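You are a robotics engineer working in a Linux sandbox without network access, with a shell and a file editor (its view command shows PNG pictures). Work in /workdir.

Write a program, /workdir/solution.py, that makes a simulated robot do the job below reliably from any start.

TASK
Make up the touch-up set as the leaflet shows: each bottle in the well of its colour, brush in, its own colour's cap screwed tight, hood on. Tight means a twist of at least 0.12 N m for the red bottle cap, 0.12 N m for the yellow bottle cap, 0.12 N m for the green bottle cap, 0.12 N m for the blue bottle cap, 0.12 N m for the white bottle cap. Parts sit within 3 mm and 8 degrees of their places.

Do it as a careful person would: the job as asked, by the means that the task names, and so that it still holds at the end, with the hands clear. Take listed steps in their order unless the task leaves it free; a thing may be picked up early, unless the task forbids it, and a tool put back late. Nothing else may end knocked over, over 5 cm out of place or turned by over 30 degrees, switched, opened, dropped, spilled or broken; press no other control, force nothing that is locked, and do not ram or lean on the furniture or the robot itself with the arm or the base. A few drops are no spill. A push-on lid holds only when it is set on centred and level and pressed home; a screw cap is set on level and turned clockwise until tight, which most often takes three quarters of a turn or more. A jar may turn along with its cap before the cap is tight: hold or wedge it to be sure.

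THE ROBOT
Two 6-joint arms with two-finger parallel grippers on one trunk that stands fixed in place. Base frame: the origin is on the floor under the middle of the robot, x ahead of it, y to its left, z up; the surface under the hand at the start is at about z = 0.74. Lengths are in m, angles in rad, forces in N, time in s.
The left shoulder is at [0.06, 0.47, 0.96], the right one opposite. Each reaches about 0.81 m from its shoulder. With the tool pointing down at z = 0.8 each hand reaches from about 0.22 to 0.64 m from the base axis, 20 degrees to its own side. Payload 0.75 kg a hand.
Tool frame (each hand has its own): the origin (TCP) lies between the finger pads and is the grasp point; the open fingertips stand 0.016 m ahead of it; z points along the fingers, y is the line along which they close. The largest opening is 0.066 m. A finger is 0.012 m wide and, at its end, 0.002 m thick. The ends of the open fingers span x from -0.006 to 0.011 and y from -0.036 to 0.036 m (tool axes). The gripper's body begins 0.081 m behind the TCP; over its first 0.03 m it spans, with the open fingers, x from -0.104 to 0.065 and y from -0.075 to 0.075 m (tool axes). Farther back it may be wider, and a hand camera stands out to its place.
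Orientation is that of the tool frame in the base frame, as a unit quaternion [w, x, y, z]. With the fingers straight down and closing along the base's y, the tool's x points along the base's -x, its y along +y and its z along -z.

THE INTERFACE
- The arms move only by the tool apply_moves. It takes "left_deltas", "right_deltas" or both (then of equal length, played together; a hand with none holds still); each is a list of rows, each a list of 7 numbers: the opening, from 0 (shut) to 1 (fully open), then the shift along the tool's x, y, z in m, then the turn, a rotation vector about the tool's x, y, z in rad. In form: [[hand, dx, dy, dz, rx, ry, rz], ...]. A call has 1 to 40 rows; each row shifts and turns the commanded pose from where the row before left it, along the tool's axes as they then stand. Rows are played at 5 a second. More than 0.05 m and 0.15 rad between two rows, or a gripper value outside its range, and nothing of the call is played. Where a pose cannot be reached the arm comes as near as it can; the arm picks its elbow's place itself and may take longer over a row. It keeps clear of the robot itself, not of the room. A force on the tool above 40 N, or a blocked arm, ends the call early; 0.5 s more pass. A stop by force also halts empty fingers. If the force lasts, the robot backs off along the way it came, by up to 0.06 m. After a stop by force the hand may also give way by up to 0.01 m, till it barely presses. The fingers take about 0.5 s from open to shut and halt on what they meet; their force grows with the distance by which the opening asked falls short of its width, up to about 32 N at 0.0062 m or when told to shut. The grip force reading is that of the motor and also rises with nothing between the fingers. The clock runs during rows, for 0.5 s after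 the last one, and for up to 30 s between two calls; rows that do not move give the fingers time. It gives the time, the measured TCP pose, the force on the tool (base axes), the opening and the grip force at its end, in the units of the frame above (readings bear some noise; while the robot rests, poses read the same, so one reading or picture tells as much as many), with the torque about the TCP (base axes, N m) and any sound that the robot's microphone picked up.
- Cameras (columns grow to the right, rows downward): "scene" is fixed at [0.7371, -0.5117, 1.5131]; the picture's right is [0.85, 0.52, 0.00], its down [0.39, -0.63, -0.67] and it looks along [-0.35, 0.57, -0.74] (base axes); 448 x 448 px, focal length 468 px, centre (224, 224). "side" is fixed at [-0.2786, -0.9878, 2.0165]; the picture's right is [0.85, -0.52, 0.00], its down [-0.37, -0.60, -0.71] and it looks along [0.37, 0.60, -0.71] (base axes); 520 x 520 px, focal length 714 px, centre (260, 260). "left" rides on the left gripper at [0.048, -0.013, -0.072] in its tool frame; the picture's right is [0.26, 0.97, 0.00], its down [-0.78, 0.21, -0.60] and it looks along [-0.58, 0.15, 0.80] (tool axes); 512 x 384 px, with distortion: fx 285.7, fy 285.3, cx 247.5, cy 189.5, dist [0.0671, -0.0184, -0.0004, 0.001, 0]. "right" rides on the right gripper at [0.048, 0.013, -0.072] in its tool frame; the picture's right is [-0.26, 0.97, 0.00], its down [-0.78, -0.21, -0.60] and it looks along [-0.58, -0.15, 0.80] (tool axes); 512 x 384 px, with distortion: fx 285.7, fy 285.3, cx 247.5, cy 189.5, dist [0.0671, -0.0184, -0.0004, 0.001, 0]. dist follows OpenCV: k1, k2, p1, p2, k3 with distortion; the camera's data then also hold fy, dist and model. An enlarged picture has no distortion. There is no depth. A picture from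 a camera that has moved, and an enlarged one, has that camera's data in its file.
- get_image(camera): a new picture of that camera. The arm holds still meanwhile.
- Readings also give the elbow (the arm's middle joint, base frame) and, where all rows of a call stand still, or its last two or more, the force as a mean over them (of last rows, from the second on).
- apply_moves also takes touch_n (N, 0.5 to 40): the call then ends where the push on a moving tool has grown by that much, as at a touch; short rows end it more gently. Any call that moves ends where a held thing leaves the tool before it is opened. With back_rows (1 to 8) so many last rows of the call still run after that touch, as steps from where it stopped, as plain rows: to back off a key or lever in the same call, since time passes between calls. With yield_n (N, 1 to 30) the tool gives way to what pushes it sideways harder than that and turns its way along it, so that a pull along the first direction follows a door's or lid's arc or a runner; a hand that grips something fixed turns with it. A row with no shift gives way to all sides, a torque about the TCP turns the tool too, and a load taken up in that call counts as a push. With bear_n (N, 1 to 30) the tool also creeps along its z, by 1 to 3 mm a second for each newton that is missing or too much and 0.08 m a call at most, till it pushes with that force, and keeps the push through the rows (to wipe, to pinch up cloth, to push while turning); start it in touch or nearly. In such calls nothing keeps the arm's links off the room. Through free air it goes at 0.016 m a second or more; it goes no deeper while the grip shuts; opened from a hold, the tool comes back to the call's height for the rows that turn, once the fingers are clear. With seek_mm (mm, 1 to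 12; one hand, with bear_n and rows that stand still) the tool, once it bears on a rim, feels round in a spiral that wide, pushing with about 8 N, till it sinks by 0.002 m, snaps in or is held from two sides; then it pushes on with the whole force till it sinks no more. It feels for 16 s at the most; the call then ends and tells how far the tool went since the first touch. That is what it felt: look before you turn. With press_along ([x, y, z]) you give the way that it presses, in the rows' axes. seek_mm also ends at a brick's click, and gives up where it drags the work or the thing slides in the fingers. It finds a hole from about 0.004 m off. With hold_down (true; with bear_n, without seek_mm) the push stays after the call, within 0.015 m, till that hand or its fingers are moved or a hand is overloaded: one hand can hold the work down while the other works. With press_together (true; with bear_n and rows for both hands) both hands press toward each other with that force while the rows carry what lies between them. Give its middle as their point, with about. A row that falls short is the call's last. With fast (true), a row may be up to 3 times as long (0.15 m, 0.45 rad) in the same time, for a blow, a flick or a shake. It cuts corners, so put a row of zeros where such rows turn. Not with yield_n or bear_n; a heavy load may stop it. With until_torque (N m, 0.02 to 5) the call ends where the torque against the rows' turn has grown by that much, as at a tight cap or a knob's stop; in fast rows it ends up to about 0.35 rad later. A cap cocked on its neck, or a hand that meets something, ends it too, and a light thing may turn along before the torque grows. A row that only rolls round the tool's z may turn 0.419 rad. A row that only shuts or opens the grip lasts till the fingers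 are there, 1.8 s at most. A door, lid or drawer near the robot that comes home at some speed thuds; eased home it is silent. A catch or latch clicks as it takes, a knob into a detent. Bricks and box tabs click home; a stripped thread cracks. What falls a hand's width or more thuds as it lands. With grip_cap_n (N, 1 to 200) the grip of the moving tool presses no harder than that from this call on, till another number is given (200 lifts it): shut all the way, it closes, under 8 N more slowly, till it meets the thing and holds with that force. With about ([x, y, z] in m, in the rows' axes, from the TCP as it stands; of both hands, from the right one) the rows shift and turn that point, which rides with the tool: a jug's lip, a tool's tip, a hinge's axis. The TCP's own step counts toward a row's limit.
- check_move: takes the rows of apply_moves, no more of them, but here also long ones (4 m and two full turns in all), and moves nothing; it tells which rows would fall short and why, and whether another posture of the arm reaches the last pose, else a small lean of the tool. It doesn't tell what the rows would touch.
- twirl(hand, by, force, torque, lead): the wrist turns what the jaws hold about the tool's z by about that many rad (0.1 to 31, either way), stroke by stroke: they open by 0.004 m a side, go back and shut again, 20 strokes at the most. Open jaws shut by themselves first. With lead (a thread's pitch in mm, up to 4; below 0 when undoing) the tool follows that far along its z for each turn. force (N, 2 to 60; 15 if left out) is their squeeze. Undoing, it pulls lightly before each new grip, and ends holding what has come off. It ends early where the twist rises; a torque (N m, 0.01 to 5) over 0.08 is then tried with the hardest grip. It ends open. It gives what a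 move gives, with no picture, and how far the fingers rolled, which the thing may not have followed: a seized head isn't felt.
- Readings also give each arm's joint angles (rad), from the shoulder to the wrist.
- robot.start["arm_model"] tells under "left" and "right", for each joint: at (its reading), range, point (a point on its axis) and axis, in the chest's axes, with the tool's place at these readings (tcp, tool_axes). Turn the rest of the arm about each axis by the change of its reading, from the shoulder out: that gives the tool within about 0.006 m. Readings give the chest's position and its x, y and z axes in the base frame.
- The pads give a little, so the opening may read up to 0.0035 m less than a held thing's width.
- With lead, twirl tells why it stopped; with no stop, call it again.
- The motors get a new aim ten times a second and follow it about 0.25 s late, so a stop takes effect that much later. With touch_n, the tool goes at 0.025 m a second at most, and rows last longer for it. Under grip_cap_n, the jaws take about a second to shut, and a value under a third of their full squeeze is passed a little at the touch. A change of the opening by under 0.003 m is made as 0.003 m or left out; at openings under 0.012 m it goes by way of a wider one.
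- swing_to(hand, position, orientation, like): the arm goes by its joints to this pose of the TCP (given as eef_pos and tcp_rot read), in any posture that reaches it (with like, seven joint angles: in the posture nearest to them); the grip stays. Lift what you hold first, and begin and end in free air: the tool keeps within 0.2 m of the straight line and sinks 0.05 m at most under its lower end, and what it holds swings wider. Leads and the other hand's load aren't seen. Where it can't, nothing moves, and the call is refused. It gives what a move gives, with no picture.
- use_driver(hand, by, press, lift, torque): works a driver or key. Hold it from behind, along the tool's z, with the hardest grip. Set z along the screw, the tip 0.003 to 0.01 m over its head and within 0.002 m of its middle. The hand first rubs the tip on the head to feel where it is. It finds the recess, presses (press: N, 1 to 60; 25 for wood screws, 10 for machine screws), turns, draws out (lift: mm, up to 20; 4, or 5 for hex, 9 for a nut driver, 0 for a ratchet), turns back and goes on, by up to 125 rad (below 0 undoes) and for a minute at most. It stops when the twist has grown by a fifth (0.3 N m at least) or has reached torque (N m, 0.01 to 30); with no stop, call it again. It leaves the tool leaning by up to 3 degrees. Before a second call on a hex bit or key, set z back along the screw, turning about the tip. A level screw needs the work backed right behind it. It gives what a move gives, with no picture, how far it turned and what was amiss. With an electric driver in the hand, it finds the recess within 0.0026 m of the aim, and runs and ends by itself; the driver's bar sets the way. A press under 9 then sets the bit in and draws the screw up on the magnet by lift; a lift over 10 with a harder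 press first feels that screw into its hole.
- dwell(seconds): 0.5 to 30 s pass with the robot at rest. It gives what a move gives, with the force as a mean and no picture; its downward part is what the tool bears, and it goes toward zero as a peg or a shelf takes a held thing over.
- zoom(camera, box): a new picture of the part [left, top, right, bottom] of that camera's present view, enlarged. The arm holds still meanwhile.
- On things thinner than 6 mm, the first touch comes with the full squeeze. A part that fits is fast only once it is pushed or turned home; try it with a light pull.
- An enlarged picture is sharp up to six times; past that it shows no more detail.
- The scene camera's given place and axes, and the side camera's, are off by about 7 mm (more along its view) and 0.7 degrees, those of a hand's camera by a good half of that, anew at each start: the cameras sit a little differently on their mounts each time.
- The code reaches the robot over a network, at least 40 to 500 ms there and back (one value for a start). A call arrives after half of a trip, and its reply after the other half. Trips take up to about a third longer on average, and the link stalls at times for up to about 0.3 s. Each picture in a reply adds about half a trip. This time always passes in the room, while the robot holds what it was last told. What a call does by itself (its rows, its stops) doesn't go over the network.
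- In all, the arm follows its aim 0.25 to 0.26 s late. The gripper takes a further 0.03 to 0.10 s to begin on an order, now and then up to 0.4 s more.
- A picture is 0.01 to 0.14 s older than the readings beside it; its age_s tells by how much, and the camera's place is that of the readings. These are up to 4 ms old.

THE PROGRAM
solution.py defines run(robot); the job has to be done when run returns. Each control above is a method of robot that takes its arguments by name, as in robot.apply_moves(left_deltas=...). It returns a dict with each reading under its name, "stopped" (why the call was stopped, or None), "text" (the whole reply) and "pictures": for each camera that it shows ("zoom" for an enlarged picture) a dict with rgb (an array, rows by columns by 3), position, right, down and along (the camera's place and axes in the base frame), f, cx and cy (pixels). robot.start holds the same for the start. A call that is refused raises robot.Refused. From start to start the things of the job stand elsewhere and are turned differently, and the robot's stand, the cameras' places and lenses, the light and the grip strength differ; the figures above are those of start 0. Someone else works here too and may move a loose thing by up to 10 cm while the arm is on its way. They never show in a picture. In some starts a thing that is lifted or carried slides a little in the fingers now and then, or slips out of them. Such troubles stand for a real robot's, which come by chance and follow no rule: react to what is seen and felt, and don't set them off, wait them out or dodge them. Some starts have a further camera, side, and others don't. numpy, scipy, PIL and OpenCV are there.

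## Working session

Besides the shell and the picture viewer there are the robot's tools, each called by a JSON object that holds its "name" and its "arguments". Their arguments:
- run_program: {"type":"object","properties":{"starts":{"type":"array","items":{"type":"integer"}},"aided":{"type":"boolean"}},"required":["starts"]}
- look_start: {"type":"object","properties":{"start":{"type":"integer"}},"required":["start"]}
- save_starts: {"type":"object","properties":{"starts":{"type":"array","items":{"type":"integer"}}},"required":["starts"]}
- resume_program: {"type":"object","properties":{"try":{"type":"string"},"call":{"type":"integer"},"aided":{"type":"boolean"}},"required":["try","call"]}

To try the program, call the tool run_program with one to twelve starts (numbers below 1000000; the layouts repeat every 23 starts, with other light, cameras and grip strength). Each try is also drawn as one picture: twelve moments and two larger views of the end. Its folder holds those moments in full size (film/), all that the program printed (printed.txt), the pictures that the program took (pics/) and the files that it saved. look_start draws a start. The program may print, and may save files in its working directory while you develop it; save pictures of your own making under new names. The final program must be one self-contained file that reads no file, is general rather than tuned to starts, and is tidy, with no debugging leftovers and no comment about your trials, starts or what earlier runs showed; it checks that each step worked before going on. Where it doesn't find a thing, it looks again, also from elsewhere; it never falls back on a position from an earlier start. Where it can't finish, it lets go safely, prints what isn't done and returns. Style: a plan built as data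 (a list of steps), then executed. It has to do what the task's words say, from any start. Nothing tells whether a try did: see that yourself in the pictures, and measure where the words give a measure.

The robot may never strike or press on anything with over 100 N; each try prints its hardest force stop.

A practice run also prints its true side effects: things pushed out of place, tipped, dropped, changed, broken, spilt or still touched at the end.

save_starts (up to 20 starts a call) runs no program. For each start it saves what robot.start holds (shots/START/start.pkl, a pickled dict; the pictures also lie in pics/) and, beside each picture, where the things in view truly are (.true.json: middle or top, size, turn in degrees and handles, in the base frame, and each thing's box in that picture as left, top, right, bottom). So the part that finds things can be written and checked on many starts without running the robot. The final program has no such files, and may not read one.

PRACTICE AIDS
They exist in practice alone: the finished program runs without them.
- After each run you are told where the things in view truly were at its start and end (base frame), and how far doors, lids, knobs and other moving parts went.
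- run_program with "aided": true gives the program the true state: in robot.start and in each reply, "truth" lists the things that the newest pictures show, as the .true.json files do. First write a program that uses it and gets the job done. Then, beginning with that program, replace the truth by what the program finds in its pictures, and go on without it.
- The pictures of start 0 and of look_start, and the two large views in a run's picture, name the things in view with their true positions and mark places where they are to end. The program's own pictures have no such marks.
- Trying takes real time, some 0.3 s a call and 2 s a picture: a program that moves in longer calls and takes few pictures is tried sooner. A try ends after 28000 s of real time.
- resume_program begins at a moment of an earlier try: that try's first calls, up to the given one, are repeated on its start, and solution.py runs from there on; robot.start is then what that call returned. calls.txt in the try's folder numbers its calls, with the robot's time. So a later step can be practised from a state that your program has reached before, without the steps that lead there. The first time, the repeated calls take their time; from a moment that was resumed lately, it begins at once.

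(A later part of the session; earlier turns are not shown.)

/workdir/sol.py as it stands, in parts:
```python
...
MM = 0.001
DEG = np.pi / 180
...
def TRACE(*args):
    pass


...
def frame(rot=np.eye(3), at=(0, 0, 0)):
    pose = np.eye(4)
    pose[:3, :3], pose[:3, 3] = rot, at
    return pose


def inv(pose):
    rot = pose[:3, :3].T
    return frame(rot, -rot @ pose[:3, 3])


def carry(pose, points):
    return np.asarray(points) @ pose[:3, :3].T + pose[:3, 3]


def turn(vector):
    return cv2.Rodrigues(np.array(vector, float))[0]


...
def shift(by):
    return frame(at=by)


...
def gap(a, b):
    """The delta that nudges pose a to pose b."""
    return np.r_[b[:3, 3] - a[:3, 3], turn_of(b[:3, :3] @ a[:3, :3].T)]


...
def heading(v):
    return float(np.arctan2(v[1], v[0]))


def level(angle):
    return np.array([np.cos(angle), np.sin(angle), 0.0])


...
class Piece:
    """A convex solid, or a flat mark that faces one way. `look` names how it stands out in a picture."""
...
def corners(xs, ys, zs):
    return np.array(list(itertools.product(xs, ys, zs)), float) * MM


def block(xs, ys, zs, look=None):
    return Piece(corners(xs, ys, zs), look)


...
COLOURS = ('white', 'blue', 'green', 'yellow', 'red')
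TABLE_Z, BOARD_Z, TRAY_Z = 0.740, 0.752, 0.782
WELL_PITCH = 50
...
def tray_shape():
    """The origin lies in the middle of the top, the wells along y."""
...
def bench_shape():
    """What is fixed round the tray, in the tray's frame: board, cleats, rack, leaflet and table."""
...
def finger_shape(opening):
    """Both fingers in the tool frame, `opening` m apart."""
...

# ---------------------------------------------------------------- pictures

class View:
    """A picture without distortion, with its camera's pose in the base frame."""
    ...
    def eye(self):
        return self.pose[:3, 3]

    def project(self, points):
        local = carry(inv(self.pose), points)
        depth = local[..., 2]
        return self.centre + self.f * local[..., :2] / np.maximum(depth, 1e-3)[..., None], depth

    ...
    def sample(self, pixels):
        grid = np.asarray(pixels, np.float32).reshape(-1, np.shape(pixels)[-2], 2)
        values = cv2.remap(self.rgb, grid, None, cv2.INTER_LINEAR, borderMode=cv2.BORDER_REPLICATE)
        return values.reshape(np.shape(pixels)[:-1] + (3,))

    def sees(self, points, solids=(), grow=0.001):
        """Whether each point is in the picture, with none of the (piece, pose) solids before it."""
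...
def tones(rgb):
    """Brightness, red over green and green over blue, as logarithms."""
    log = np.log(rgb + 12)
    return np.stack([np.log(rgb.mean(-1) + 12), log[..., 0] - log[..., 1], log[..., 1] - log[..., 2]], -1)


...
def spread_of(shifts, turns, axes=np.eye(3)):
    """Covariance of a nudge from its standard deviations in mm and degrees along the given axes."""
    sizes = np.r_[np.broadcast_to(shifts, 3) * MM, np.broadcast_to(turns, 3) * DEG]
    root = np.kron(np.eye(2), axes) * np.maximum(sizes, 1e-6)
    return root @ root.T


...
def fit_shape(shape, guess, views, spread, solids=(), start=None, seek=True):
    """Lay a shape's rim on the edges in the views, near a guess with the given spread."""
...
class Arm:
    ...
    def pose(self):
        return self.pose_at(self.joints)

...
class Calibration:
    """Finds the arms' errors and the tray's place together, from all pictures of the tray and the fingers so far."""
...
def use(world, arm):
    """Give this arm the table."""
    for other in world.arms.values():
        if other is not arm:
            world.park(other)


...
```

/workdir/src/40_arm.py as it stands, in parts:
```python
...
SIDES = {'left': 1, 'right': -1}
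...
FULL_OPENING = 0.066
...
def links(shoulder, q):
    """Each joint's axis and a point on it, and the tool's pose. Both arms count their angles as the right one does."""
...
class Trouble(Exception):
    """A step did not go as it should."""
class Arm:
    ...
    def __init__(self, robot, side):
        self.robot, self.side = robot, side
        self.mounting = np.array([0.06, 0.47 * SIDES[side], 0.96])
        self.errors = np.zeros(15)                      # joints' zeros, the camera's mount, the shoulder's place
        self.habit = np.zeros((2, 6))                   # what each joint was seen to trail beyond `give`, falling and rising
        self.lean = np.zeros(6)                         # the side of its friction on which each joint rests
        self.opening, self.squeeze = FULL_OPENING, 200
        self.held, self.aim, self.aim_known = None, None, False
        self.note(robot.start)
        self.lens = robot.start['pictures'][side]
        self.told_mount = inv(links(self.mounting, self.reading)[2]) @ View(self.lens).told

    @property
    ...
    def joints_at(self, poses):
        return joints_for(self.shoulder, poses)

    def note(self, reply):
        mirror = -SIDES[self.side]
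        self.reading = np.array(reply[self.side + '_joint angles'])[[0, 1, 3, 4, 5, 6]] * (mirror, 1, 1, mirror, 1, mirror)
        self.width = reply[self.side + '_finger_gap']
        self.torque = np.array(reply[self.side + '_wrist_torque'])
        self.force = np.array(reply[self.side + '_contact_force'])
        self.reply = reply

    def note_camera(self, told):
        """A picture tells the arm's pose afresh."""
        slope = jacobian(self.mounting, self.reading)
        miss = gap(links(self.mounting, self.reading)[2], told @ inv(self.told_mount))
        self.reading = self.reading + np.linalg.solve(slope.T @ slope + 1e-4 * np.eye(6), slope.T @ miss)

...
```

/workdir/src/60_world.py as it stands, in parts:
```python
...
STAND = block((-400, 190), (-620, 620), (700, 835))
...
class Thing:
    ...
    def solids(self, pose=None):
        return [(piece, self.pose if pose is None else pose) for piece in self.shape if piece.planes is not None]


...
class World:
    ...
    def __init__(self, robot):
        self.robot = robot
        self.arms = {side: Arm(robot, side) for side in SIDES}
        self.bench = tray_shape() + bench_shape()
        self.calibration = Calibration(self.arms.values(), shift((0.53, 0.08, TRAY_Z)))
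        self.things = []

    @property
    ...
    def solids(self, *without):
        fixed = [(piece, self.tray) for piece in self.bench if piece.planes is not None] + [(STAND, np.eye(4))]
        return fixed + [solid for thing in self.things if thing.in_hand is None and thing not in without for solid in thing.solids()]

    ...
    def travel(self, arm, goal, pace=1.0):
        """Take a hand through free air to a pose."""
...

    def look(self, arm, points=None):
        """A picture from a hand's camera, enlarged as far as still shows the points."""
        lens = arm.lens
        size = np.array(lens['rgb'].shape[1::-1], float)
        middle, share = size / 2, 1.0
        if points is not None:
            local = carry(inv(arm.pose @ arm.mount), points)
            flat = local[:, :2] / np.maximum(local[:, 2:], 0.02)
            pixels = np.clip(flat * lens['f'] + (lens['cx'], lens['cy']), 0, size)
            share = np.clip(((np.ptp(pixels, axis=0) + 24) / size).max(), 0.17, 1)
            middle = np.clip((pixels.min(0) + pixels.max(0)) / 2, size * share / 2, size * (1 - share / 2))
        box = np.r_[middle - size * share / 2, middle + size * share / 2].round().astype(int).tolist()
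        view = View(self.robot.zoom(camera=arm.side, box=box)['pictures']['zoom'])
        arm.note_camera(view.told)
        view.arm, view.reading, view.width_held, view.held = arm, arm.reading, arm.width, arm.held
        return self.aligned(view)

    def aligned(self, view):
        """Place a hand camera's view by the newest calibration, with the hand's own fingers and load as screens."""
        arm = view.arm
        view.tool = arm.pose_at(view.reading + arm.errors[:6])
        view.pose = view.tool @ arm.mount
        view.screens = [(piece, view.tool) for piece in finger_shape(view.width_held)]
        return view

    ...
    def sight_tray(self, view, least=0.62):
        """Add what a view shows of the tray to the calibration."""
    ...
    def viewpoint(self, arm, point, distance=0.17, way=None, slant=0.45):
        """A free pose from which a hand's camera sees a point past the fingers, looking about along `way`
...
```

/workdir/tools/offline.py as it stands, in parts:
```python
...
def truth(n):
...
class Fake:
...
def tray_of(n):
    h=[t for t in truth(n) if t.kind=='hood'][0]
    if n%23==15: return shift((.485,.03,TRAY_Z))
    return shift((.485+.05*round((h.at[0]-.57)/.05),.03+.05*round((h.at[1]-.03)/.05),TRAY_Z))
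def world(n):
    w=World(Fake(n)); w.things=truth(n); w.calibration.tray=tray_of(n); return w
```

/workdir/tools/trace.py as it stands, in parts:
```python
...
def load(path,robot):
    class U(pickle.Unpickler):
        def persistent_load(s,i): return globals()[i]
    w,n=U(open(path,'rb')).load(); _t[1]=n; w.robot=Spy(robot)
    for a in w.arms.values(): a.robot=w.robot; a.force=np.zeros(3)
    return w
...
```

```bash
cd /workdir; cat src/90_job.py tools/trace.py tools/offline.py tools/build.sh; cat /tmp/e6.py
```

```text
# ---------------------------------------------------------------- the steps of the job

SEATS = {'bottle': 10, 'brush': 23.7, 'cap': 42, 'hood': 29.5}      # heights of the middles over the tray's top, mm
THREAD_DEPTH, THREAD_PITCH = 5 * MM, 2.4 * MM
FEELERS = np.array([(0, 0), (0, 0), (1.5, 0), (-1.5, 0), (0, 1.5), (0, -1.5), (2, 2), (-2, -2), (2, -2), (-2, 2)]) * MM


def seat_of(world, kind, colour):
    """Where a thing belongs. A bottle's label, on its -y side, faces the robot."""
    y = 0 if kind == 'hood' else (COLOURS.index(colour) - 2) * WELL_PITCH
    seat = world.tray @ frame(turn(Z * -np.pi / 2 * (kind == 'bottle')), np.array([0, y, SEATS[kind]]) * MM)
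    if kind in ('brush', 'cap'):
        seat[:2, 3] = world.at_well('bottle', colour).at[:2]
    return seat


def lower(world, arm, goal, mouths):
    """Lower the held thing straight down to its goal. `mouths` are the heights at which it might land on a rim;
    where it does, it is lifted and tried again a little to one side."""
    thing = arm.held

    def miss():
        return (arm.pose @ thing.in_hand)[:3, 3] - goal[:3, 3]

    def go(height, aside, **options):
        arm.slide(shift((*aside, height)) @ goal @ inv(thing.in_hand), 0.008, **options)
        TRACE('lower', None, (), f'h {height / MM:.0f} aside {(aside / MM).round(1)} miss {((miss() - Z * height) / MM).round(1)} F {arm.force}')

    trim = np.zeros(2)
    for mouth in mouths:
        for feeler in FEELERS:
            if miss()[2] < mouth + 0.002 and mouth == mouths[0]:
                go(mouth + 0.016, trim + feeler)
                sight_load(world, arm)
            if miss()[2] > mouth + 0.01:
                go(mouth + 0.005, trim + feeler)
                trim -= 0.4 * (miss()[:2] - feeler)
            depth = max(mouth - 0.008, -0.002)
            go(depth, trim + feeler, force=-0.5 * Z)
            if miss()[2] < max(mouth - 0.003, 0.002) or arm.force[2] < 6:
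                break
            go(mouth + 0.012, trim + feeler)
            sight_load(world, arm)
        else:
            raise Trouble(f'the {thing.name} would not go in')
    if miss()[2] > 0.001:
        go(-0.001, trim + feeler, force=-0.5 * Z)


def bring(world, thing, colour, above, mouths):
    """Fetch a thing, lower it to `above` its seat and let go."""
    arm, end = fetch(world, thing, raised(seat_of(world, thing.kind, colour), above))
    world.travel(arm, raised(end, mouths[0] + 0.025) @ inv(thing.in_hand))
    sight_load(world, arm)
    world.sight_tray(world.look(arm))
    end[:3, 3] = seat_of(world, thing.kind, colour)[:3, 3] + Z * above
    lower(world, arm, end, mouths)
    release(world, arm)
    return arm, end


def confirm(world, arm, thing, colour, seat):
    """Look whether a thing has come to rest in its seat."""
    thing.pose = seat
    found = locate(world, thing, [world.look(arm, carry(seat, SKINS[thing.kind] * 1.4))], 3)
    if not found or length(gap(seat, thing.pose)[:3]) > 3.5 * MM:
        raise Trouble(f'the {thing.name} is not in its place')
    thing.home = colour


def seat_bottle(world, bottle, colour):
    arm, seat = bring(world, bottle, colour, 0, [0.0185])
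    confirm(world, arm, bottle, colour, seat)


def seat_brush(world, brush, colour):
    arm, end = bring(world, brush, colour, 0.002, [0.040])
    confirm(world, arm, brush, colour, raised(end, -0.002))


def seat_cap(world, cap, colour):
    arm, end = bring(world, cap, colour, THREAD_DEPTH, [0.017, 0.005])
    confirm(world, arm, cap, colour, end)


def tighten(world, cap, colour):
    """Turn a cap on, stroke by stroke, till two strokes in a row are stopped by its twist."""
    width = GRIPS['cap'][2][0] * MM
    arm, grips = plan_strokes(world, cap)
    use(world, arm)
    arm.opening = width + 0.008
    world.travel(arm, cap.pose @ grips[0] @ BACK_OFF)
    locate(world, cap, [world.look(arm, carry(cap.pose, SKINS['cap'] * 1.4))], 3)
    TRACE('strokes', None, (), f'{arm.side} {len(grips)} tilt {np.arccos(-grips[0][2, 2]) / DEG:.0f}')
    arm.slide(cap.pose @ grips[0])
    lead = np.array([shift(-Z * THREAD_PITCH * k * STROKE_STEP / (2 * np.pi)) for k in range(len(grips))])
    lowest, turned, stalled = seat_of(world, 'cap', colour)[2, 3], 0.0, False
    while turned < 8 * np.pi:
        arm.grip(0)
        if abs(arm.width - width + 0.0015) > 0.002:
            break
        before = heading(arm.pose[:3, 1])
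        stopped = arm.follow(arm.joints_at(lead @ cap.pose @ grips)[1:], force=-0.5 * Z, until_torque=0.2 if stalled else 0.14)
        stroke = wrap(before - heading(arm.pose[:3, 1]) - 2.5) + 2.5
        TRACE('stroke', None, (), f'{stroke / DEG:.0f} total {(turned + stroke) / DEG:.0f} w {arm.width / MM:.1f} T {arm.torque} F {arm.force} off {((arm.pose @ inv(grips[min(int(round(stroke / STROKE_STEP)), len(grips) - 1)]))[:3, 3] - cap.at).round(4) / MM}')
        arm.grip(width + 0.008)
        turned += stroke
        twisted = stopped is not None and 'torque' in stopped
        if twisted and stalled and stroke < 30 * DEG:
            arm.slide(arm.pose @ BACK_OFF)
            return
        stalled = twisted
        cap.pose = raised(cap.pose, max(-THREAD_PITCH * stroke / (2 * np.pi), lowest - cap.at[2]))
        if not arm.aim_known:
            arm.take_aim()
        arm.follow(arm.joints_at(cap.pose @ grips[:max(int(stroke / STROKE_STEP), 1)][::-1]))
    arm.grip(width + 2 * SPARE)
    arm.slide(arm.pose @ BACK_OFF)
    raise Trouble(f'the {cap.name} would not tighten')


def seat_hood(world, hood, _):
    arm, seat = bring(world, hood, None, 0, [0.076, 0.02])
    confirm(world, arm, hood, 'all', seat)
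# ---- development tracing (appended to experiments only)
import os, pickle, time, sys
np.set_printoptions(precision=4,suppress=True,linewidth=200)
os.makedirs('tr',exist_ok=True); _log=open('log.txt','w',buffering=1); _n=[0]; _robot=[None]; _t=[0,0]; _truth={}
def LOG(*a): print('[%d %.0fs cpu%.0f]'%(_t[1],_t[0],time.process_time()),*a,file=_log)
def TRACE(tag,view=None,items=(),text=''):
    if view is None: return LOG(tag,text)
    _n[0]+=1; im=np.clip(view.rgb,0,255).astype(np.uint8)[:,:,::-1].copy()
    for k,(shape,pose) in enumerate(items):
        P,N,L=outline(shape,pose,view,(),200)
        for u in view.project(P)[0]: cv2.circle(im,tuple((u*16).astype(int)),8,((255,0,255),(0,255,0),(0,0,255))[min(k,2)],-1,cv2.LINE_AA,4)
    t='%d %s %s'%(_n[0],tag,text); cv2.putText(im,t,(3,14),0,.45,(0,0,0),3); cv2.putText(im,t,(3,14),0,.45,(0,255,255),1)
    cv2.imwrite('tr/%04d.jpg'%_n[0],im,[1,85]); LOG('pic',t)
class Spy:
    def __init__(s,r): s.r=r; s.start=r.start; s.Refused=r.Refused; s.see(r.start)
    def see(s,out):
        _t[0]=out.get('t',_t[0])
        for t in out.get('truth',()): _truth.setdefault('all',[]).append(t)
        if 'truth' in out: _truth['last']=out['truth']
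    def __getattr__(s,name):
        def f(**kw):
            out=getattr(s.r,name)(**kw); _t[1]+=1; s.see(out)
            if out.get('stopped'): LOG('STOPPED',name,out['stopped'])
            if out.get('sound') or 'sound' in out.get('text','').lower(): LOG('SOUND',[l for l in out['text'].split('\n') if 'sound' in l.lower()])
            return out
        return f
def tpose(t):
    return frame(Rotation.from_euler('ZX',[t['yaw'],t['tilt']],degrees=True).as_matrix(),t['centre'])
def true_things(start):
    out=[]
    for t in start['truth']:
        n=t['name']; kind='bottle' if 'touch-up bottle' in n else 'cap' if 'cap' in n else 'brush' if 'brush' in n else 'hood' if 'hood' in n else None
        if kind is None: continue
        P=tpose(t)
        if kind=='hood': P=P@spin(Z*np.pi/2)
        if not any(o.kind==kind and length(o.at-P[:3,3])<.004 for o in out): out.append(Thing(kind,n.split()[0] if kind in('bottle','cap') else 'white',P))
    return out
def fmt(d): return np.r_[d[:3]/MM,d[3:]/DEG].round(1)
def setup(robot,views=4):
    robot=Spy(robot); w=World(robot); w.things=true_things(robot.start)
    hood=[t for t in w.things if t.kind=='hood'][0]
    true_tray=shift((.485+.05*round((hood.at[0]-.57)/.05),.03+.05*round((hood.at[1]-.03)/.05),TRAY_Z))
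    w.calibration=Calibration(w.arms.values(),true_tray); w.true_tray=true_tray
    for arm in w.arms.values():
        arm.take_aim(); w.park(arm); w.sight_fingers(arm)
    for arm in w.arms.values():
        s=SIDES[arm.side]
        for y,dist,az,sl in ((.07,.24,-40,.5),(.06,.17,0,.5),(.08,.17,-85,.5),(.1,.17,-50,.15),(.03,.17,-45,.8))[:views]:
            P=carry(w.tray,(0,y*s,0)); pose,c=w.viewpoint(arm,P,dist,level(az*s*DEG),sl)
            if pose is None: continue
            w.travel(arm,pose); w.sight_tray(w.look(arm))
        w.park(arm)
    for t in w.things: t.pose=w.tray@inv(true_tray)@t.pose
    LOG('tray',fmt(gap(true_tray,w.tray)))
    return w
def told(w,thing):
    ts=[t for t in _truth.get('last',()) if thing.kind in t['name'] and ('cap' in t['name'])==(thing.kind=='cap')]
    if not ts: return None
    t=min(ts,key=lambda t:length(np.array(t['centre'])-thing.at)); return (t['name'],((np.array(t['centre'])-w.true_tray[:3,3])/MM).round(1),t['yaw'],t['tilt'])
def well(w,colour,z,yaw=-np.pi/2): return w.tray@frame(turn(Z*yaw),np.array([0,(COLOURS.index(colour)-2)*50,z])*MM)
def find(w,kind,colour=None): return [t for t in w.things if t.kind==kind and t.home is None and (colour is None or t.colour==colour)][0]
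_rec=open('plays.pkl','wb'); _play=Arm.play; _nc=Arm.note_camera
def play(s,aims,**o):
    a0,r0=s.aim,s.reading; out=_play(s,aims,**o)
    pickle.dump(dict(k='play',n=_t[1],t=_t[0],side=s.side,aim0=a0,r0=r0,aims=np.array(aims),r=s.reading,F=s.reply[s.side+'_contact_force'],T=s.torque,o=o,held=s.held and s.held.kind,stop=out,habit=s.habit.copy(),fn=[sys._getframe(i).f_code.co_name for i in (1,2)]),_rec); _rec.flush(); return out
def note_camera(s,told):
    _nc(s,told); pickle.dump(dict(k='cam',n=_t[1],side=s.side,r=s.reading),_rec)
Arm.play=play; Arm.note_camera=note_camera
def save(w,name):
    r=w.robot; w.robot=None
    for a in w.arms.values(): a.robot=None
    import copyreg,io
    class P(pickle.Pickler):
        def persistent_id(s,o):
            if isinstance(o,type) and o.__name__ in globals() and globals()[o.__name__] is o and o.__module__==World.__module__: return o.__name__
    with open(name+'.pkl','wb') as f: P(f,2).dump((w,_t[1]))
    w.robot=r
    for a in w.arms.values(): a.robot=r
    LOG('SAVED',name)
def load(path,robot):
    class U(pickle.Unpickler):
        def persistent_load(s,i): return globals()[i]
    w,n=U(open(path,'rb')).load(); _t[1]=n; w.robot=Spy(robot)
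    for a in w.arms.values(): a.robot=w.robot; a.force=np.zeros(3)
    return w
def FT(arm): return np.array(arm.reply[arm.side+'_contact_force']),arm.torque
# offline world from saved shots (truth), for planner checks
import pickle,json,glob,sys,time,os
sys.path.insert(0,'/workdir')
import sol; from sol import *
np.set_printoptions(precision=3,suppress=True,linewidth=200)
OFF={}
def tpose(t): return frame(Rotation.from_euler('ZX',[t['yaw'],t['tilt']],degrees=True).as_matrix(),t['centre'])
def truth(n):
    out=[]
    for s in (n%23,n%23+23):
      for f in sorted(glob.glob(f'/workdir/shots/{s}/pics/*.true.json')):
        d=json.load(open(f)); L=d if isinstance(d,list) else [v for v in d.values() if isinstance(v,list)][0]
        for t in L:
            n_=t['name']; kind='bottle' if 'touch-up bottle' in n_ else 'cap' if 'bottle cap' in n_ else 'brush' if 'brush insert' in n_ else 'hood' if 'hood' in n_ else None
            if kind is None: continue
            P=tpose(t)
            if kind=='hood': P=P@spin(Z*np.pi/2)
            col=n_.split()[0] if kind in('bottle','cap') else 'white'
            if not any(o.kind==kind and (length(o.at-P[:3,3])<.012 or kind!='brush' and o.colour==col) for o in out): out.append(Thing(kind,col,P))
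    return out
class Fake:
    def __init__(s,n): s.start=pickle.load(open(f'/workdir/shots/{n}/start.pkl','rb'))
def tray_of(n):
    h=[t for t in truth(n) if t.kind=='hood'][0]
    if n%23==15: return shift((.485,.03,TRAY_Z))
    return shift((.485+.05*round((h.at[0]-.57)/.05),.03+.05*round((h.at[1]-.03)/.05),TRAY_Z))
def world(n):
    w=World(Fake(n)); w.things=truth(n); w.calibration.tray=tray_of(n); return w
#!/bin/bash
# build.sh            -> solution.py = final program
# build.sh exp.py     -> solution.py = program + experiment (redefines run)
cd /workdir
python3 - "$@" <<'P'
import glob,sys
s='\n\n'.join(open(f).read().rstrip('\n')+'\n' for f in sorted(glob.glob('src/*.py')))
open('sol.py','w').write(s)
for a in sys.argv[1:]: s+='\n\n'+open(a).read()
open('solution.py','w').write(s)
P
python3 -m py_compile solution.py
def run(robot):
    w=load('/workdir/runs/014_start18/brushes.pkl',robot)
    def truth_(c):
        w.robot.get_image(camera='scene'); LOG([(x['name'][:16],x['centre'],x['yaw'],x['tilt']) for x in _truth['last'] if c in x['name']])
    for c in ('green','blue','yellow','white','red'):
        t=find(w,'cap',c)
        try: seat_cap(w,t,c); truth_(c); tighten(w,t,c); truth_(c)
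        except Trouble as e: LOG('TROUBLE',e); return
    save(w,'caps')
    try: seat_hood(w,find(w,'hood'),None)
    except Trouble as e: LOG('TROUBLE',e); return
    for arm in w.arms.values(): w.park(arm)
```

```bash
cd /workdir; ls shots/0 shots/0/pics; cat tools/mont.py; python3 tools/mont.py /tmp/m.png 3 1.0 shots/0/pics/*scene.png shots/5/pics/*scene.png shots/13/pics/*scene.png shots/8/pics/*scene.png shots/21/pics/*scene.png shots/15/pics/*scene.png; python3 - <<'P'
import json
d=json.load(open('/workdir/shots/0/pics/000_scene.true.json'))
L=d if isinstance(d,list) else d
print(json.dumps(d)[:3000])
P
```

```text
shots/0:
pics
start.pkl

shots/0/pics:
000_left.json
000_left.png
000_left.true.json
000_right.json
000_right.png
000_right.true.json
000_scene.json
000_scene.png
000_scene.true.json
000_side.json
000_side.png
000_side.true.json
#!/usr/bin/env python3
"""mont.py out cols scale files..."""
import sys
from PIL import Image, ImageDraw
out,cols,scale=sys.argv[1],int(sys.argv[2]),float(sys.argv[3])
ims=[Image.open(f).convert('RGB') for f in sys.argv[4:]]
ims=[i.resize((int(i.width*scale),int(i.height*scale)),Image.LANCZOS) for i in ims]
w=max(i.width for i in ims);h=max(i.height for i in ims)
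rows=(len(ims)+cols-1)//cols
W=Image.new('RGB',(w*cols,h*rows))
for k,i in enumerate(ims):
    d=ImageDraw.Draw(i); d.text((2,2),sys.argv[4+k].split('/')[-1][:-4],fill=(255,0,255))
    W.paste(i,(w*(k%cols),h*(k//cols)))
W.save(out)
{"time_s": 0.0, "things": [{"name": "red touch-up bottle", "centre": [0.308, 0.19, 0.78], "size": [0.03, 0.03, 0.057], "yaw": 20.0, "tilt": 0, "foot_top_z": [0.752, 0.809], "box": [222, 162, 236, 187]}, {"name": "brush insert", "centre": [0.365, -0.026, 0.76], "size": [0.016, 0.016, 0.054], "yaw": 1.0, "tilt": 90, "foot_top_z": [0.752, 0.768]}, {"name": "yellow touch-up bottle", "centre": [0.501, 0.388, 0.78], "size": [0.03, 0.03, 0.057], "yaw": -88.0, "tilt": 0, "foot_top_z": [0.752, 0.809], "box": [330, 143, 348, 168]}, {"name": "brush insert", "centre": [0.38, 0.222, 0.76], "size": [0.016, 0.016, 0.054], "yaw": 52.0, "tilt": 90, "foot_top_z": [0.752, 0.768]}, {"name": "green touch-up bottle", "centre": [0.529, 0.274, 0.78], "size": [0.03, 0.03, 0.057], "yaw": 52.0, "tilt": 0, "foot_top_z": [0.752, 0.809], "box": [321, 175, 341, 201]}, {"name": "brush insert", "centre": [0.305, -0.103, 0.76], "size": [0.016, 0.016, 0.054], "yaw": -63.0, "tilt": 90, "foot_top_z": [0.752, 0.768], "box": [138, 259, 165, 267]}, {"name": "blue touch-up bottle", "centre": [0.41, 0.274, 0.78], "size": [0.03, 0.03, 0.057], "yaw": -131.0, "tilt": 0, "foot_top_z": [0.752, 0.809], "box": [276, 157, 293, 182]}, {"name": "brush insert", "centre": [0.352, -0.06, 0.76], "size": [0.016, 0.016, 0.054], "yaw": -4.0, "tilt": 90, "foot_top_z": [0.752, 0.768], "box": [172, 251, 190, 270]}, {"name": "white touch-up bottle", "centre": [0.405, 0.167, 0.78], "size": [0.03, 0.03, 0.057], "yaw": 46.0, "tilt": 0, "foot_top_z": [0.752, 0.809], "box": [252, 183, 269, 208]}, {"name": "brush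 insert", "centre": [0.514, -0.288, 0.76], "size": [0.016, 0.016, 0.054], "yaw": -89.0, "tilt": 90, "foot_top_z": [0.752, 0.768], "box": [168, 382, 198, 404]}, {"name": "clear hood", "centre": [0.57, 0.03, 0.801], "size": [0.26, 0.056, 0.099], "yaw": -90.0, "tilt": 0, "foot_top_z": [0.752, 0.851], "box": [256, 203, 345, 331]}, {"name": "red bottle cap", "centre": [0.492, -0.2, 0.765], "size": [0.026, 0.026, 0.027], "yaw": -3.0, "tilt": 0, "foot_top_z": [0.752, 0.779], "box": [195, 335, 210, 355]}, {"name": "yellow bottle cap", "centre": [0.33, 0.065, 0.765], "size": [0.026, 0.026, 0.027], "yaw": -80.0, "tilt": 0, "foot_top_z": [0.752, 0.779], "box": [202, 207, 214, 223]}, {"name": "green bottle cap", "centre": [0.385, -0.354, 0.753], "size": [0.026, 0.026, 0.027], "yaw": -12.0, "tilt": 90, "foot_top_z": [0.738, 0.768], "box": [87, 378, 109, 401]}, {"name": "blue bottle cap", "centre": [0.557, -0.258, 0.765], "size": [0.026, 0.026, 0.027], "yaw": 135.0, "tilt": 0, "foot_top_z": [0.752, 0.779], "box": [208, 381, 224, 403]}, {"name": "white bottle cap", "centre": [0.343, -0.275, 0.765], "size": [0.026, 0.026, 0.027], "yaw": 76.0, "tilt": 0, "foot_top_z": [0.752, 0.779], "box": [100, 327, 117, 347]}]}
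```

View /tmp/m.png

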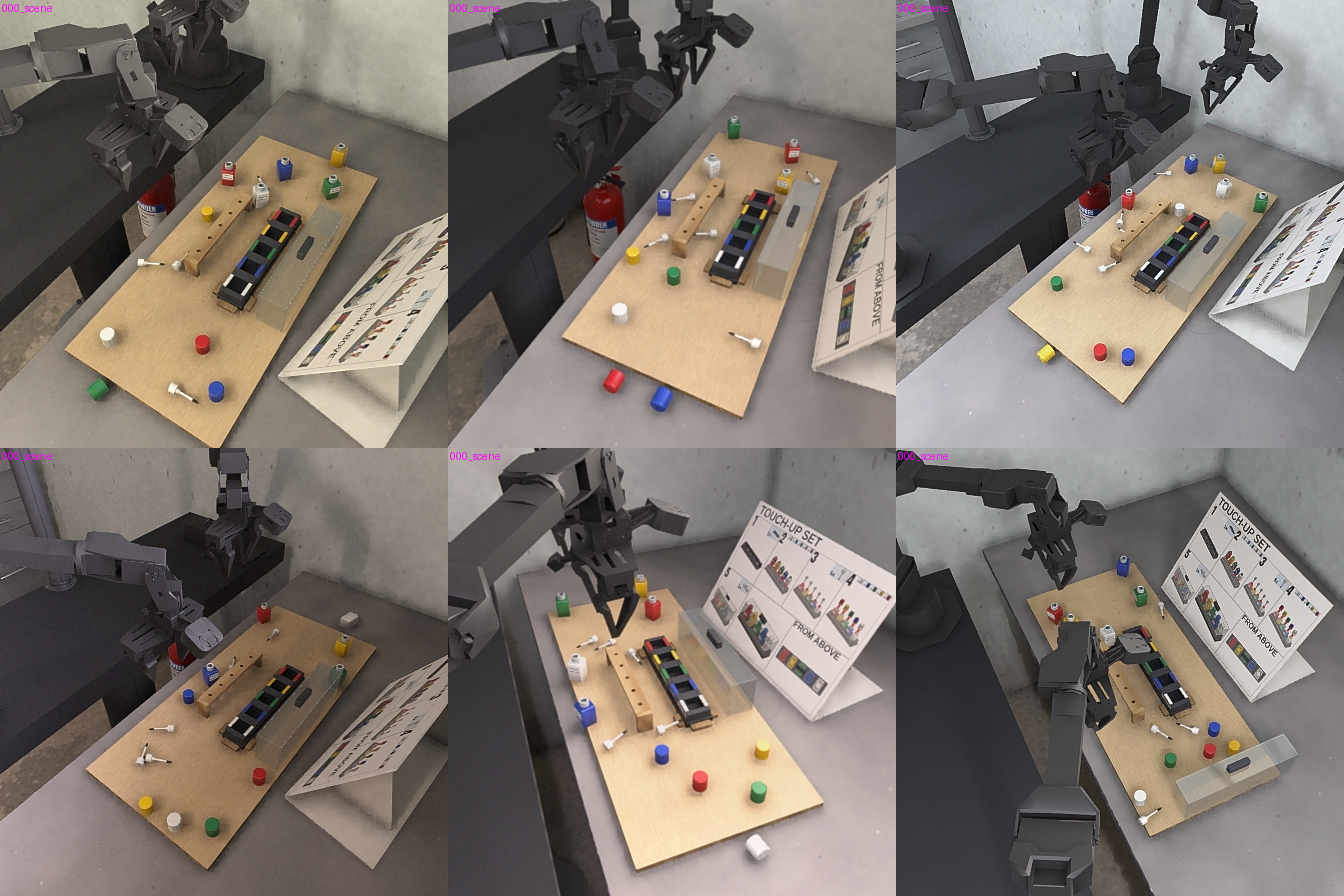

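```bash
cd /workdir; cat > /tmp/t1.py <<'P'
import sys; sys.path.insert(0,'/workdir/tools')
from offline import *
def guess_tray(view):
    places = np.stack(np.meshgrid(np.arange(0.33, 0.75, 0.003), np.arange(-0.25, 0.3, 0.004), TRAY_Z), -1)[:, :, 0]
    best = 0, None
    for yaw in np.arange(-4, 5) * 0.04:
        def tone(xs, colour):
            offsets = corners(xs, (COLOURS.index(colour) - 2) * WELL_PITCH + np.array([-8, 8]), (0,)) @ turn(Z * yaw).T
            return tones(np.mean([view.sample(view.project(places + offset)[0]) for offset in offsets], 0))
        white, blue, green, yellow, red = (tone((-20, 20), colour) - tone((0,), colour) for colour in COLOURS)
        score = np.clip([red[..., 1], -green[..., 1], yellow[..., 2], -blue[..., 2], white[..., 0], yellow[..., 0]], 0.01, 1).prod(0)
        if score.max() > best[0]:
            best = score.max(), frame(turn(Z * yaw), places.reshape(-1, 3)[score.argmax()])
    return best
bench=tray_shape()+bench_shape()
for n in range(40):
    st=Fake(n).start; line=f'{n:2d} '
    for cam in ('scene','side'):
        if cam not in st['pictures']: continue
        v=View(st['pictures'][cam]); t=time.time(); s,p=guess_tray(v); dt=time.time()-t
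        fit=fit_shape(bench,p,[v],spread_of((5,5,3),(.7,.7,2)))
        d=gap(tray_of(n),fit.pose)
        line+=f'| {cam} {s:.3f} {np.r_[d[:3]*1e3,d[5]/DEG].round(0)} sup {fit.support:.2f} {fit.count} '
    print(line,f'{dt:.1f}')
P
tools/build.sh; python3 /tmp/t1.py
```

```text
 0 | scene 0.180 [11.  1.  0. -0.] sup 0.96 105 | side 0.000 [204. -39.   0.  -9.] sup 0.22 118  0.2
 1 | scene 0.164 [ 7.  5. -0. -0.] sup 0.88 118 | side 0.010 [ 9.  9.  0. -0.] sup 0.65 128  0.3
 2 | scene 0.227 [-9. 11. -0.  0.] sup 0.91 129 | side 0.000 [34. -0. -0.  0.] sup 0.29 122  0.3
 3 | scene 0.138 [-4.  8.  0.  0.] sup 0.98 106 | side 0.074 [-6. -8. -0. -0.] sup 0.79 131  0.3
 4 | scene 0.067 [ 14. -61.   0.   1.] sup 0.86 109 | side 0.001 [ -6. -53.   0.   0.] sup 0.64 131  0.3
 5 | scene 0.204 [10. 12.  1. -0.] sup 0.94 105 | side 0.000 [  4. -10.   0.  -0.] sup 0.56 131  0.3
 6 | scene 0.000 [-84. -44.   0. -10.] sup 0.25 118 | side 0.113 [-4. -4.  0. -0.] sup 0.87 126  0.3
 7 | scene 0.169 [ -6. -15.  -0.   0.] sup 0.88 112 | side 0.042 [  0. -12.   0.  -0.] sup 0.78 140  0.3
 8 | scene 0.127 [-2. -3.  0.  0.] sup 0.93 106 | side 0.026 [-2. -4. -0. -0.] sup 0.67 125  0.3
 9 | scene 0.000 [-1. -4.  0.  0.] sup 0.42 121 | side 0.000 [204. -88.  -0.  -0.] sup 0.23 123  0.3
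10 | scene 0.189 [ 2. 11.  0. -0.] sup 0.83 114 | side 0.020 [ 7. -4.  1. -1.] sup 0.71 122  0.3
11 | scene 0.000 [187. -12.  -0.  -2.] sup 0.26 117 | side 0.001 [-6. -1.  0. -2.] sup 0.54 128  0.3
12 | scene 0.109 [12. 19.  0. -0.] sup 0.85 117 | side 0.000 [-2. -0. -0.  1.] sup 0.46 122  0.3
13 | scene 0.105 [ 4.  5.  1. -0.] sup 0.94 106 | side 0.002 [ 2.  4. -0.  0.] sup 0.53 129  0.3
14 | scene 0.119 [-0. 16. -0.  0.] sup 0.93 109 | side 0.001 [-7.  3.  0. -1.] sup 0.48 126  0.3
15 | scene 0.002 [ 50. 100.   1.   0.] sup 0.69 120 | side 0.205 [61. 95.  0. -0.] sup 0.93 144  0.2
16 | scene 0.145 [  6. -11.   0.   0.] sup 0.84 117 | side 0.107 [11. 16.  0.  0.] sup 0.90 136  0.3
17 | scene 0.223 [ 6. 11. -0. -0.] sup 0.86 118 | side 0.000 [-51. -56.   0.  -7.] sup 0.20 127  0.3
18 | scene 0.101 [10. -7. -0.  0.] sup 0.91 107 | side 0.000 [160.  40.  -0.  -9.] sup 0.21 119  0.3
19 | scene 0.025 [-13. -44.  -0.   0.] sup 0.79 119 | side 0.000 [ 189. -102.   -0.   -4.] sup 0.20 125  0.3
20 | scene 0.059 [  5. -12.   0.   0.] sup 0.83 107 | side 0.002 [-0.  5. -0.  1.] sup 0.53 124  0.2
21 | scene 0.102 [-8. -3.  0.  0.] sup 0.87 118 | side 0.165 [1. 3. 0. 0.] sup 0.86 140  0.3
22 | scene 0.094 [ 0.  8. -0.  0.] sup 0.93 106 | side 0.131 [ 3. -7.  0.  0.] sup 0.82 123  0.3
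23 | scene 0.183 [-6.  8.  0.  0.] sup 0.85 108 | side 0.000 [213. -52.  -0.  -9.] sup 0.22 120  0.2
24 | scene 0.213 [ 7. -4.  0. -0.] sup 0.86 118 | side 0.085 [ -9. -10.   0.  -0.] sup 0.70 125  0.3
25 | scene 0.102 [-3. -8.  0.  0.] sup 0.94 106 | side 0.030 [-9.  4. -0. -0.] sup 0.72 131  0.3
26 | scene 0.177 [ 1. -7. -0. -1.] sup 0.97 104 | side 0.133 [-6.  1.  1.  0.] sup 0.84 131  0.2
27 | scene 0.124 [ 11. -57.   0.   0.] sup 0.94 107 | side 0.084 [  9. -47.  -0.   0.] sup 0.67 132  0.3
28 | scene 0.027 [3. 5. 0. 0.] sup 0.72 119 | side 0.000 [38.  4.  0. -0.] sup 0.37 126  0.3
29 | scene 0.074 [-13.   8.   0.  -0.] sup 0.87 119 | side 0.100 [ 15. -10.   0.   0.] sup 0.87 126  0.3
30 | scene 0.164 [ 0. -4.  1.  1.] sup 0.93 107 | side 0.016 [5. 4. 0. 0.] sup 0.68 116  0.2
31 | scene 0.033 [-0. 16.  1. -0.] sup 0.68 118 | side 0.010 [10.  2. -0.  0.] sup 0.70 127  0.3
32 | scene 0.069 [-9.  3. -0. -0.] sup 0.97 108 | side 0.138 [ 1. -7.  0. -0.] sup 0.73 132  0.2
33 | scene 0.121 [ 3. -0.  0.  0.] sup 0.84 110 | side 0.029 [ 1. -1.  0.  0.] sup 0.60 123  0.3
34 | scene 0.000 [-14.   1.   0.   1.] sup 0.42 119 | side 0.176 [ 5.  1. -0.  0.] sup 0.79 163  0.2
35 | scene 0.047 [ 5. 19. -0.  1.] sup 0.82 118 | side 0.333 [-1. -4. -0. -0.] sup 0.93 112  0.3
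36 | scene 0.118 [ 8. -4. -0.  0.] sup 0.94 107 | side 0.003 [-0. -8.  0.  0.] sup 0.55 125  0.2
37 | scene 0.007 [12.  7. -0. -0.] sup 0.72 118 | side 0.056 [ -7. -13.  -0.  -0.] sup 0.68 124  0.2
38 | scene 0.000 [ 46. 117.   0.  -1.] sup 0.44 120 | side 0.188 [60. 95.  0. -0.] sup 0.92 136  0.2
39 | scene 0.152 [14.  1.  0. -1.] sup 0.96 106 | side 0.015 [ 5. -8.  0. -0.] sup 0.71 127  0.2
```

```bash
cd /workdir; python3 - <<'P'
import re
s=open('tools/offline.py').read()
s=s.replace("    if n%23==15: return shift((.485,.03,TRAY_Z))\n","    if n%23==15: return shift((.535,.13,TRAY_Z))\n    if n%23 in (4,19): h.pose=shift((0,-.05,0))@h.pose\n")
open('tools/offline.py','w').write(s)
P
cat > /tmp/c1.py <<'P'
import sys; sys.path.insert(0,'/workdir/tools')
from offline import *
print({n:tuple((tray_of(n)[:2,3]*1e3).round().astype(int).tolist()) for n in range(23)})
import collections
for n in range(23):
    T=tray_of(n); th=truth(n); h=[t for t in th if t.kind=='hood'][0]
    print(n,len(th),'hood',(carry(inv(T),h.at)*1e3).round(),round(heading(h.pose[:3,0])/DEG), 'range',np.array([carry(inv(T),t.at) for t in th]).min(0)[:2]*1e3,np.array([carry(inv(T),t.at) for t in th]).max(0)[:2]*1e3)
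P
python3 /tmp/c1.py
```

```text
{0: (485, 30), 1: (485, 80), 2: (535, 30), 3: (485, 130), 4: (485, 30), 5: (535, 130), 6: (585, 30), 7: (485, 30), 8: (485, 30), 9: (485, 30), 10: (485, 30), 11: (485, 30), 12: (485, 30), 13: (485, 30), 14: (485, 30), 15: (535, 130), 16: (485, 30), 17: (485, 30), 18: (485, 30), 19: (485, 30), 20: (485, 30), 21: (485, 30), 22: (585, 80)}
0 16 hood [85.  0. 19.] 0 range [-180. -384.] [ 85. 358.]
1 16 hood [85.  0. 19.] 0 range [-199. -347.] [ 99. 310.]
2 16 hood [ 84. -11.  19.] -179 range [-179. -380.] [107. 451.]
3 16 hood [85.  0. 19.] 0 range [-198. -348.] [ 95. 347.]
4 16 hood [77. 33. 19.] -4 range [-199. -301.] [ 87. 346.]
5 16 hood [85.  0. 19.] 0 range [-184. -393.] [ 85. 355.]
6 16 hood [85.  0. 19.] 0 range [-218. -356.] [103. 341.]
7 16 hood [85.  0. 19.] 0 range [-207. -326.] [ 85. 332.]
8 16 hood [85.  0. 19.] 0 range [-188. -345.] [ 94. 423.]
9 16 hood [85.  0. 19.] 0 range [-189. -287.] [ 88. 417.]
10 16 hood [85.  0. 19.] 0 range [-193. -314.] [ 85. 328.]
11 16 hood [85.  0. 19.] 0 range [-177. -345.] [ 94. 384.]
12 16 hood [85.  0. 19.] 0 range [-192. -392.] [ 85. 304.]
13 16 hood [85.  0. 19.] 0 range [-194. -381.] [ 98. 356.]
14 16 hood [85.  0. 19.] 0 range [-185. -389.] [ 85. 264.]
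15 16 hood [  10. -334.   19.] -91 range [-185. -334.] [102. 335.]
16 16 hood [85.  0. 19.] 0 range [-182. -325.] [ 85. 346.]
17 16 hood [85.  0. 19.] 0 range [-198. -328.] [ 85. 413.]
18 16 hood [85.  0. 19.] 0 range [-181. -355.] [ 94. 341.]
19 16 hood [70. 27. 19.] 180 range [-167. -343.] [ 74. 412.]
20 16 hood [85.  0. 19.] 0 range [-180. -288.] [ 85. 323.]
21 16 hood [85.  0. 19.] 0 range [-196. -392.] [ 85. 350.]
22 16 hood [85.  0. 19.] 0 range [-197. -354.] [ 85. 346.]
```

```bash
cd /workdir; python3 - <<'P'
s=open('src/60_world.py').read()
s=s.replace('''        self.calibration = Calibration(self.arms.values(), shift((0.53, 0.08, TRAY_Z)))
        self.things = []
''','''        self.calibration = Calibration(self.arms.values(), shift((0.55, 0, TRAY_Z)))
        self.fixed_cameras = {name: View(picture).told for name, picture in robot.start['pictures'].items() if name not in SIDES}
        self.things = []
        self.unexplored = [block((-235, 150), (-470, 500), (-42, 78))]
''')
s=s.replace("fixed = [(piece, self.tray) for piece in self.bench if piece.planes is not None] + [(STAND, np.eye(4))]",
"fixed = [(piece, self.tray) for piece in self.bench + self.unexplored if piece.planes is not None] + [(STAND, np.eye(4))]")
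old=s[s.index("    def look(self, arm, points=None):"):s.index("    def aligned(self, view):")]
new='''    def zoom(self, camera, pose, points):
        """A picture from a camera that stands at this pose, enlarged as far as still shows the points."""
        lens = self.robot.start['pictures'][camera]
        size = np.array(lens['rgb'].shape[1::-1], float)
        middle, share = size / 2, 1.0
        if points is not None:
            local = carry(inv(pose), points)
            flat = local[:, :2] / np.maximum(local[:, 2:], 0.02)
            pixels = np.clip(flat * lens['f'] + (lens['cx'], lens['cy']), 0, size)
            share = np.clip(((np.ptp(pixels, axis=0) + 24) / size).max(), 0.17, 1)
            middle = np.clip((pixels.min(0) + pixels.max(0)) / 2, size * share / 2, size * (1 - share / 2))
        box = np.r_[middle - size * share / 2, middle + size * share / 2].round().astype(int).tolist()
        return View(self.robot.zoom(camera=camera, box=box)['pictures']['zoom'])

    def gaze(self, camera, points=None):
        """A view from a fixed camera."""
        view = self.zoom(camera, self.fixed_cameras[camera], points)
        view.pose = self.fixed_cameras[camera]
        view.screens = [solid for arm in self.arms.values() for solid in arm.solids()]
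        return view

    def look(self, arm, points=None):
        """A view from a hand's camera."""
        view = self.zoom(arm.side, arm.pose @ arm.mount, points)
        arm.note_camera(view.told)
        view.arm, view.reading, view.width_held, view.held = arm, arm.reading, arm.width, arm.held
        return self.aligned(view)

'''
s=s.replace(old,new)
open('src/60_world.py','w').write(s)
s=open('src/40_arm.py').read()
s=s.replace('''        self.lens = robot.start['pictures'][side]
        self.told_mount = inv(links(self.mounting, self.reading)[2]) @ View(self.lens).told
''','''        self.told_mount = inv(links(self.mounting, self.reading)[2]) @ View(robot.start['pictures'][side]).told
''')
s=s.replace('''    def note(self, reply):''','''    def solids(self):
        """A generous outline of the arm, for what it hides from a camera."""
        _, points, tool = links(self.shoulder, self.joints)
        joints, cube = [points[1] - 0.15 * Z, *points[1:4], carry(tool, -0.12 * Z)], corners(*[(-48, 48)] * 3)
        limbs = [(Piece(np.vstack([a + cube, b + cube])), np.eye(4)) for a, b in itertools.pairwise(joints)]
        hand = [block((-25, 25), (-80, 80), (-135, -70)), block((-112, 70), (-30, 30), (-145, -62))]
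        return limbs + [(piece, tool) for piece in hand + finger_shape(self.width)]

    def note(self, reply):''')
open('src/40_arm.py','w').write(s)
P
cat > src/65_survey.py <<'P'
# ---------------------------------------------------------------- the first look round

# Views for the left hand, mirrored for the right: the point looked at (tray frame, mm), from how far (m),
# along which heading (degrees) and how far from straight down (rad).
TOUR = [((0, 50), 0.30, -35, 0.50), ((0, 70), 0.21, 0, 0.45), ((-10, 60), 0.21, -60, 0.15), ((0, 40), 0.24, -90, 0.65),
        ((-120, 70), 0.26, -110, 0.45), ((-120, 230), 0.27, -120, 0.40), ((-100, 370), 0.27, -20, 0.20),
        ((30, 370), 0.26, 30, 0.55), ((40, 260), 0.26, -75, 0.45), ((0, 180), 0.28, 10, 0.70)]


def guess_tray(view):
    """The pose in which the tray's row of colour strips shows best."""
    places = np.stack(np.meshgrid(np.arange(0.33, 0.75, 0.003), np.arange(-0.25, 0.3, 0.004), TRAY_Z), -1)[:, :, 0]
    guesses = []
    for yaw in np.arange(-4, 5) * 0.04:
        def tone(xs, k):
            offsets = corners(xs, (k - 2) * WELL_PITCH + np.array([-8, 8]), (0,)) @ turn(Z * yaw).T
            return tones(np.mean([view.sample(view.project(places + offset)[0]) for offset in offsets], 0))

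        white, blue, green, yellow, red = (tone((-20, 20), k) - tone((0,), k) for k in range(len(COLOURS)))
        score = np.clip([white[..., 0], -blue[..., 2], -green[..., 1], yellow[..., 0], yellow[..., 2], red[..., 1]], 0.01, 1).prod(0)
        guesses.append((score.max(), frame(turn(Z * yaw), places.reshape(-1, 3)[score.argmax()])))
    return max(guesses, key=lambda guess: guess[0])[1]


def find_tray(world):
    """Find the tray roughly, with the fixed cameras or else with a hand's."""
    middle = carry(world.tray, corners((-120, 120), (-200, 250), (0,)))

    def views():
        for camera in world.fixed_cameras:
            yield world.gaze(camera, middle)
        for x, arm in itertools.product((0.48, 0.6), world.arms.values()):
            use(world, arm)
            pose = world.viewpoint(arm, np.array([x, 0.08 * SIDES[arm.side], TRAY_Z]), 0.34, X)[0]
            if pose is not None:
                world.travel(arm, pose)
                yield world.look(arm)

    for view in views():
        fit = fit_shape(world.bench, guess_tray(view), [view], spread_of((5, 5, 8), (1.5, 1.5, 2)))
        TRACE('find tray', view, [(world.bench, fit.pose)], f'{fit.support:.2f} {fit.count}')
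        if fit.support > 0.65 and fit.count > 60:
            world.calibration.guess = world.calibration.tray = frame(turn(Z * heading(fit.pose[:3, 0])), (*fit.pose[:2, 3], TRAY_Z))
            return
    raise Trouble('found no tray')


def tour(world, arm, stops):
    """Take a hand's camera to these stops and return its views."""
    use(world, arm)
    side, views = SIDES[arm.side], []
    arm.opening = FULL_OPENING
    for (x, y), distance, bearing, slant in stops:
        point = carry(world.tray, np.array([x, y * side, -15]) * MM)
        pose = world.viewpoint(arm, point, distance, level(bearing * side * DEG), slant)[0]
        if pose is not None:
            world.travel(arm, pose)
            views.append(world.look(arm))
            world.sight_tray(views[-1])
    return views
P
tools/build.sh; cat > /tmp/c2.py <<'P'
import sys; sys.path.insert(0,'/workdir/tools')
from offline import *
from PIL import Image
ims=[]
for n in (0,3,6,5):
    w=world(n); w.things=[]; views=[]
    for arm in w.arms.values():
        s=SIDES[arm.side]; out=[]
        for (x,y),d,b,sl in TOUR:
            pose,c=w.viewpoint(arm,carry(w.tray,np.array([x,y*s,-15])*MM),d,level(b*s*DEG),sl)
            out.append('-' if pose is None else '%.2f'%c)
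            if pose is None: continue
            v=View(w.robot.start['pictures'][arm.side]); v.pose=pose@arm.mount; v.screens=[(p,pose) for p in finger_shape(.066)]; views.append(v)
            arm.reading=arm.joints_at(pose)
        print(n,arm.side,out)
    xs,ys=np.arange(-235,150,5),np.arange(-470,500,5)
    G=carry(w.tray,corners(xs,ys,(-22,)))
    sol_=[(p,w.tray) for p in w.bench if p.planes is not None]
    seen=np.array([v.sees(G,sol_)&(np.linalg.norm(G-v.eye,axis=1)<.42) for v in views])
    cnt=seen.sum(0).reshape(len(xs),-1)
    dirs=np.array([(v.eye-G)/np.linalg.norm(v.eye-G,axis=1)[:,None] for v in views])
    faces=np.array([((dirs@level(a)>.3)&seen).any(0) for a in np.arange(8)*np.pi/4]).sum(0).reshape(cnt.shape)
    im=np.hstack([cv2.applyColorMap((np.clip(cnt,0,8)*31).astype(np.uint8),cv2.COLORMAP_JET),cv2.applyColorMap((faces*31).astype(np.uint8),cv2.COLORMAP_JET)])
    ims.append(cv2.resize(im[::-1],None,fx=3,fy=3,interpolation=0))
cv2.imwrite('/tmp/m.png',np.vstack(ims))
P
python3 /tmp/c2.py
```

```text
0 left ['0.10', '0.13', '0.11', '0.11', '0.09', '0.04', '0.10', '0.16', '0.20', '0.23']
0 right ['0.12', '0.13', '0.29', '0.11', '0.10', '0.08', '0.13', '0.12', '0.20', '0.14']
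3 left ['0.08', '0.10', '0.13', '0.19', '0.10', '0.10', '0.11', '0.09', '0.18', '0.16']
3 right ['0.17', '-', '-', '0.23', '0.13', '0.07', '0.10', '0.12', '0.17', '0.17']
6 left ['0.09', '-', '-', '0.18', '0.09', '0.07', '0.09', '0.14', '0.21', '0.22']
6 right ['0.08', '-', '-', '0.35', '0.13', '0.05', '0.11', '0.14', '0.23', '0.20']
5 left ['0.11', '0.09', '0.13', '0.16', '0.12', '0.08', '0.11', '0.09', '0.17', '0.14']
5 right ['0.26', '-', '-', '0.39', '0.16', '0.10', '0.09', '0.10', '0.19', '0.14']
```

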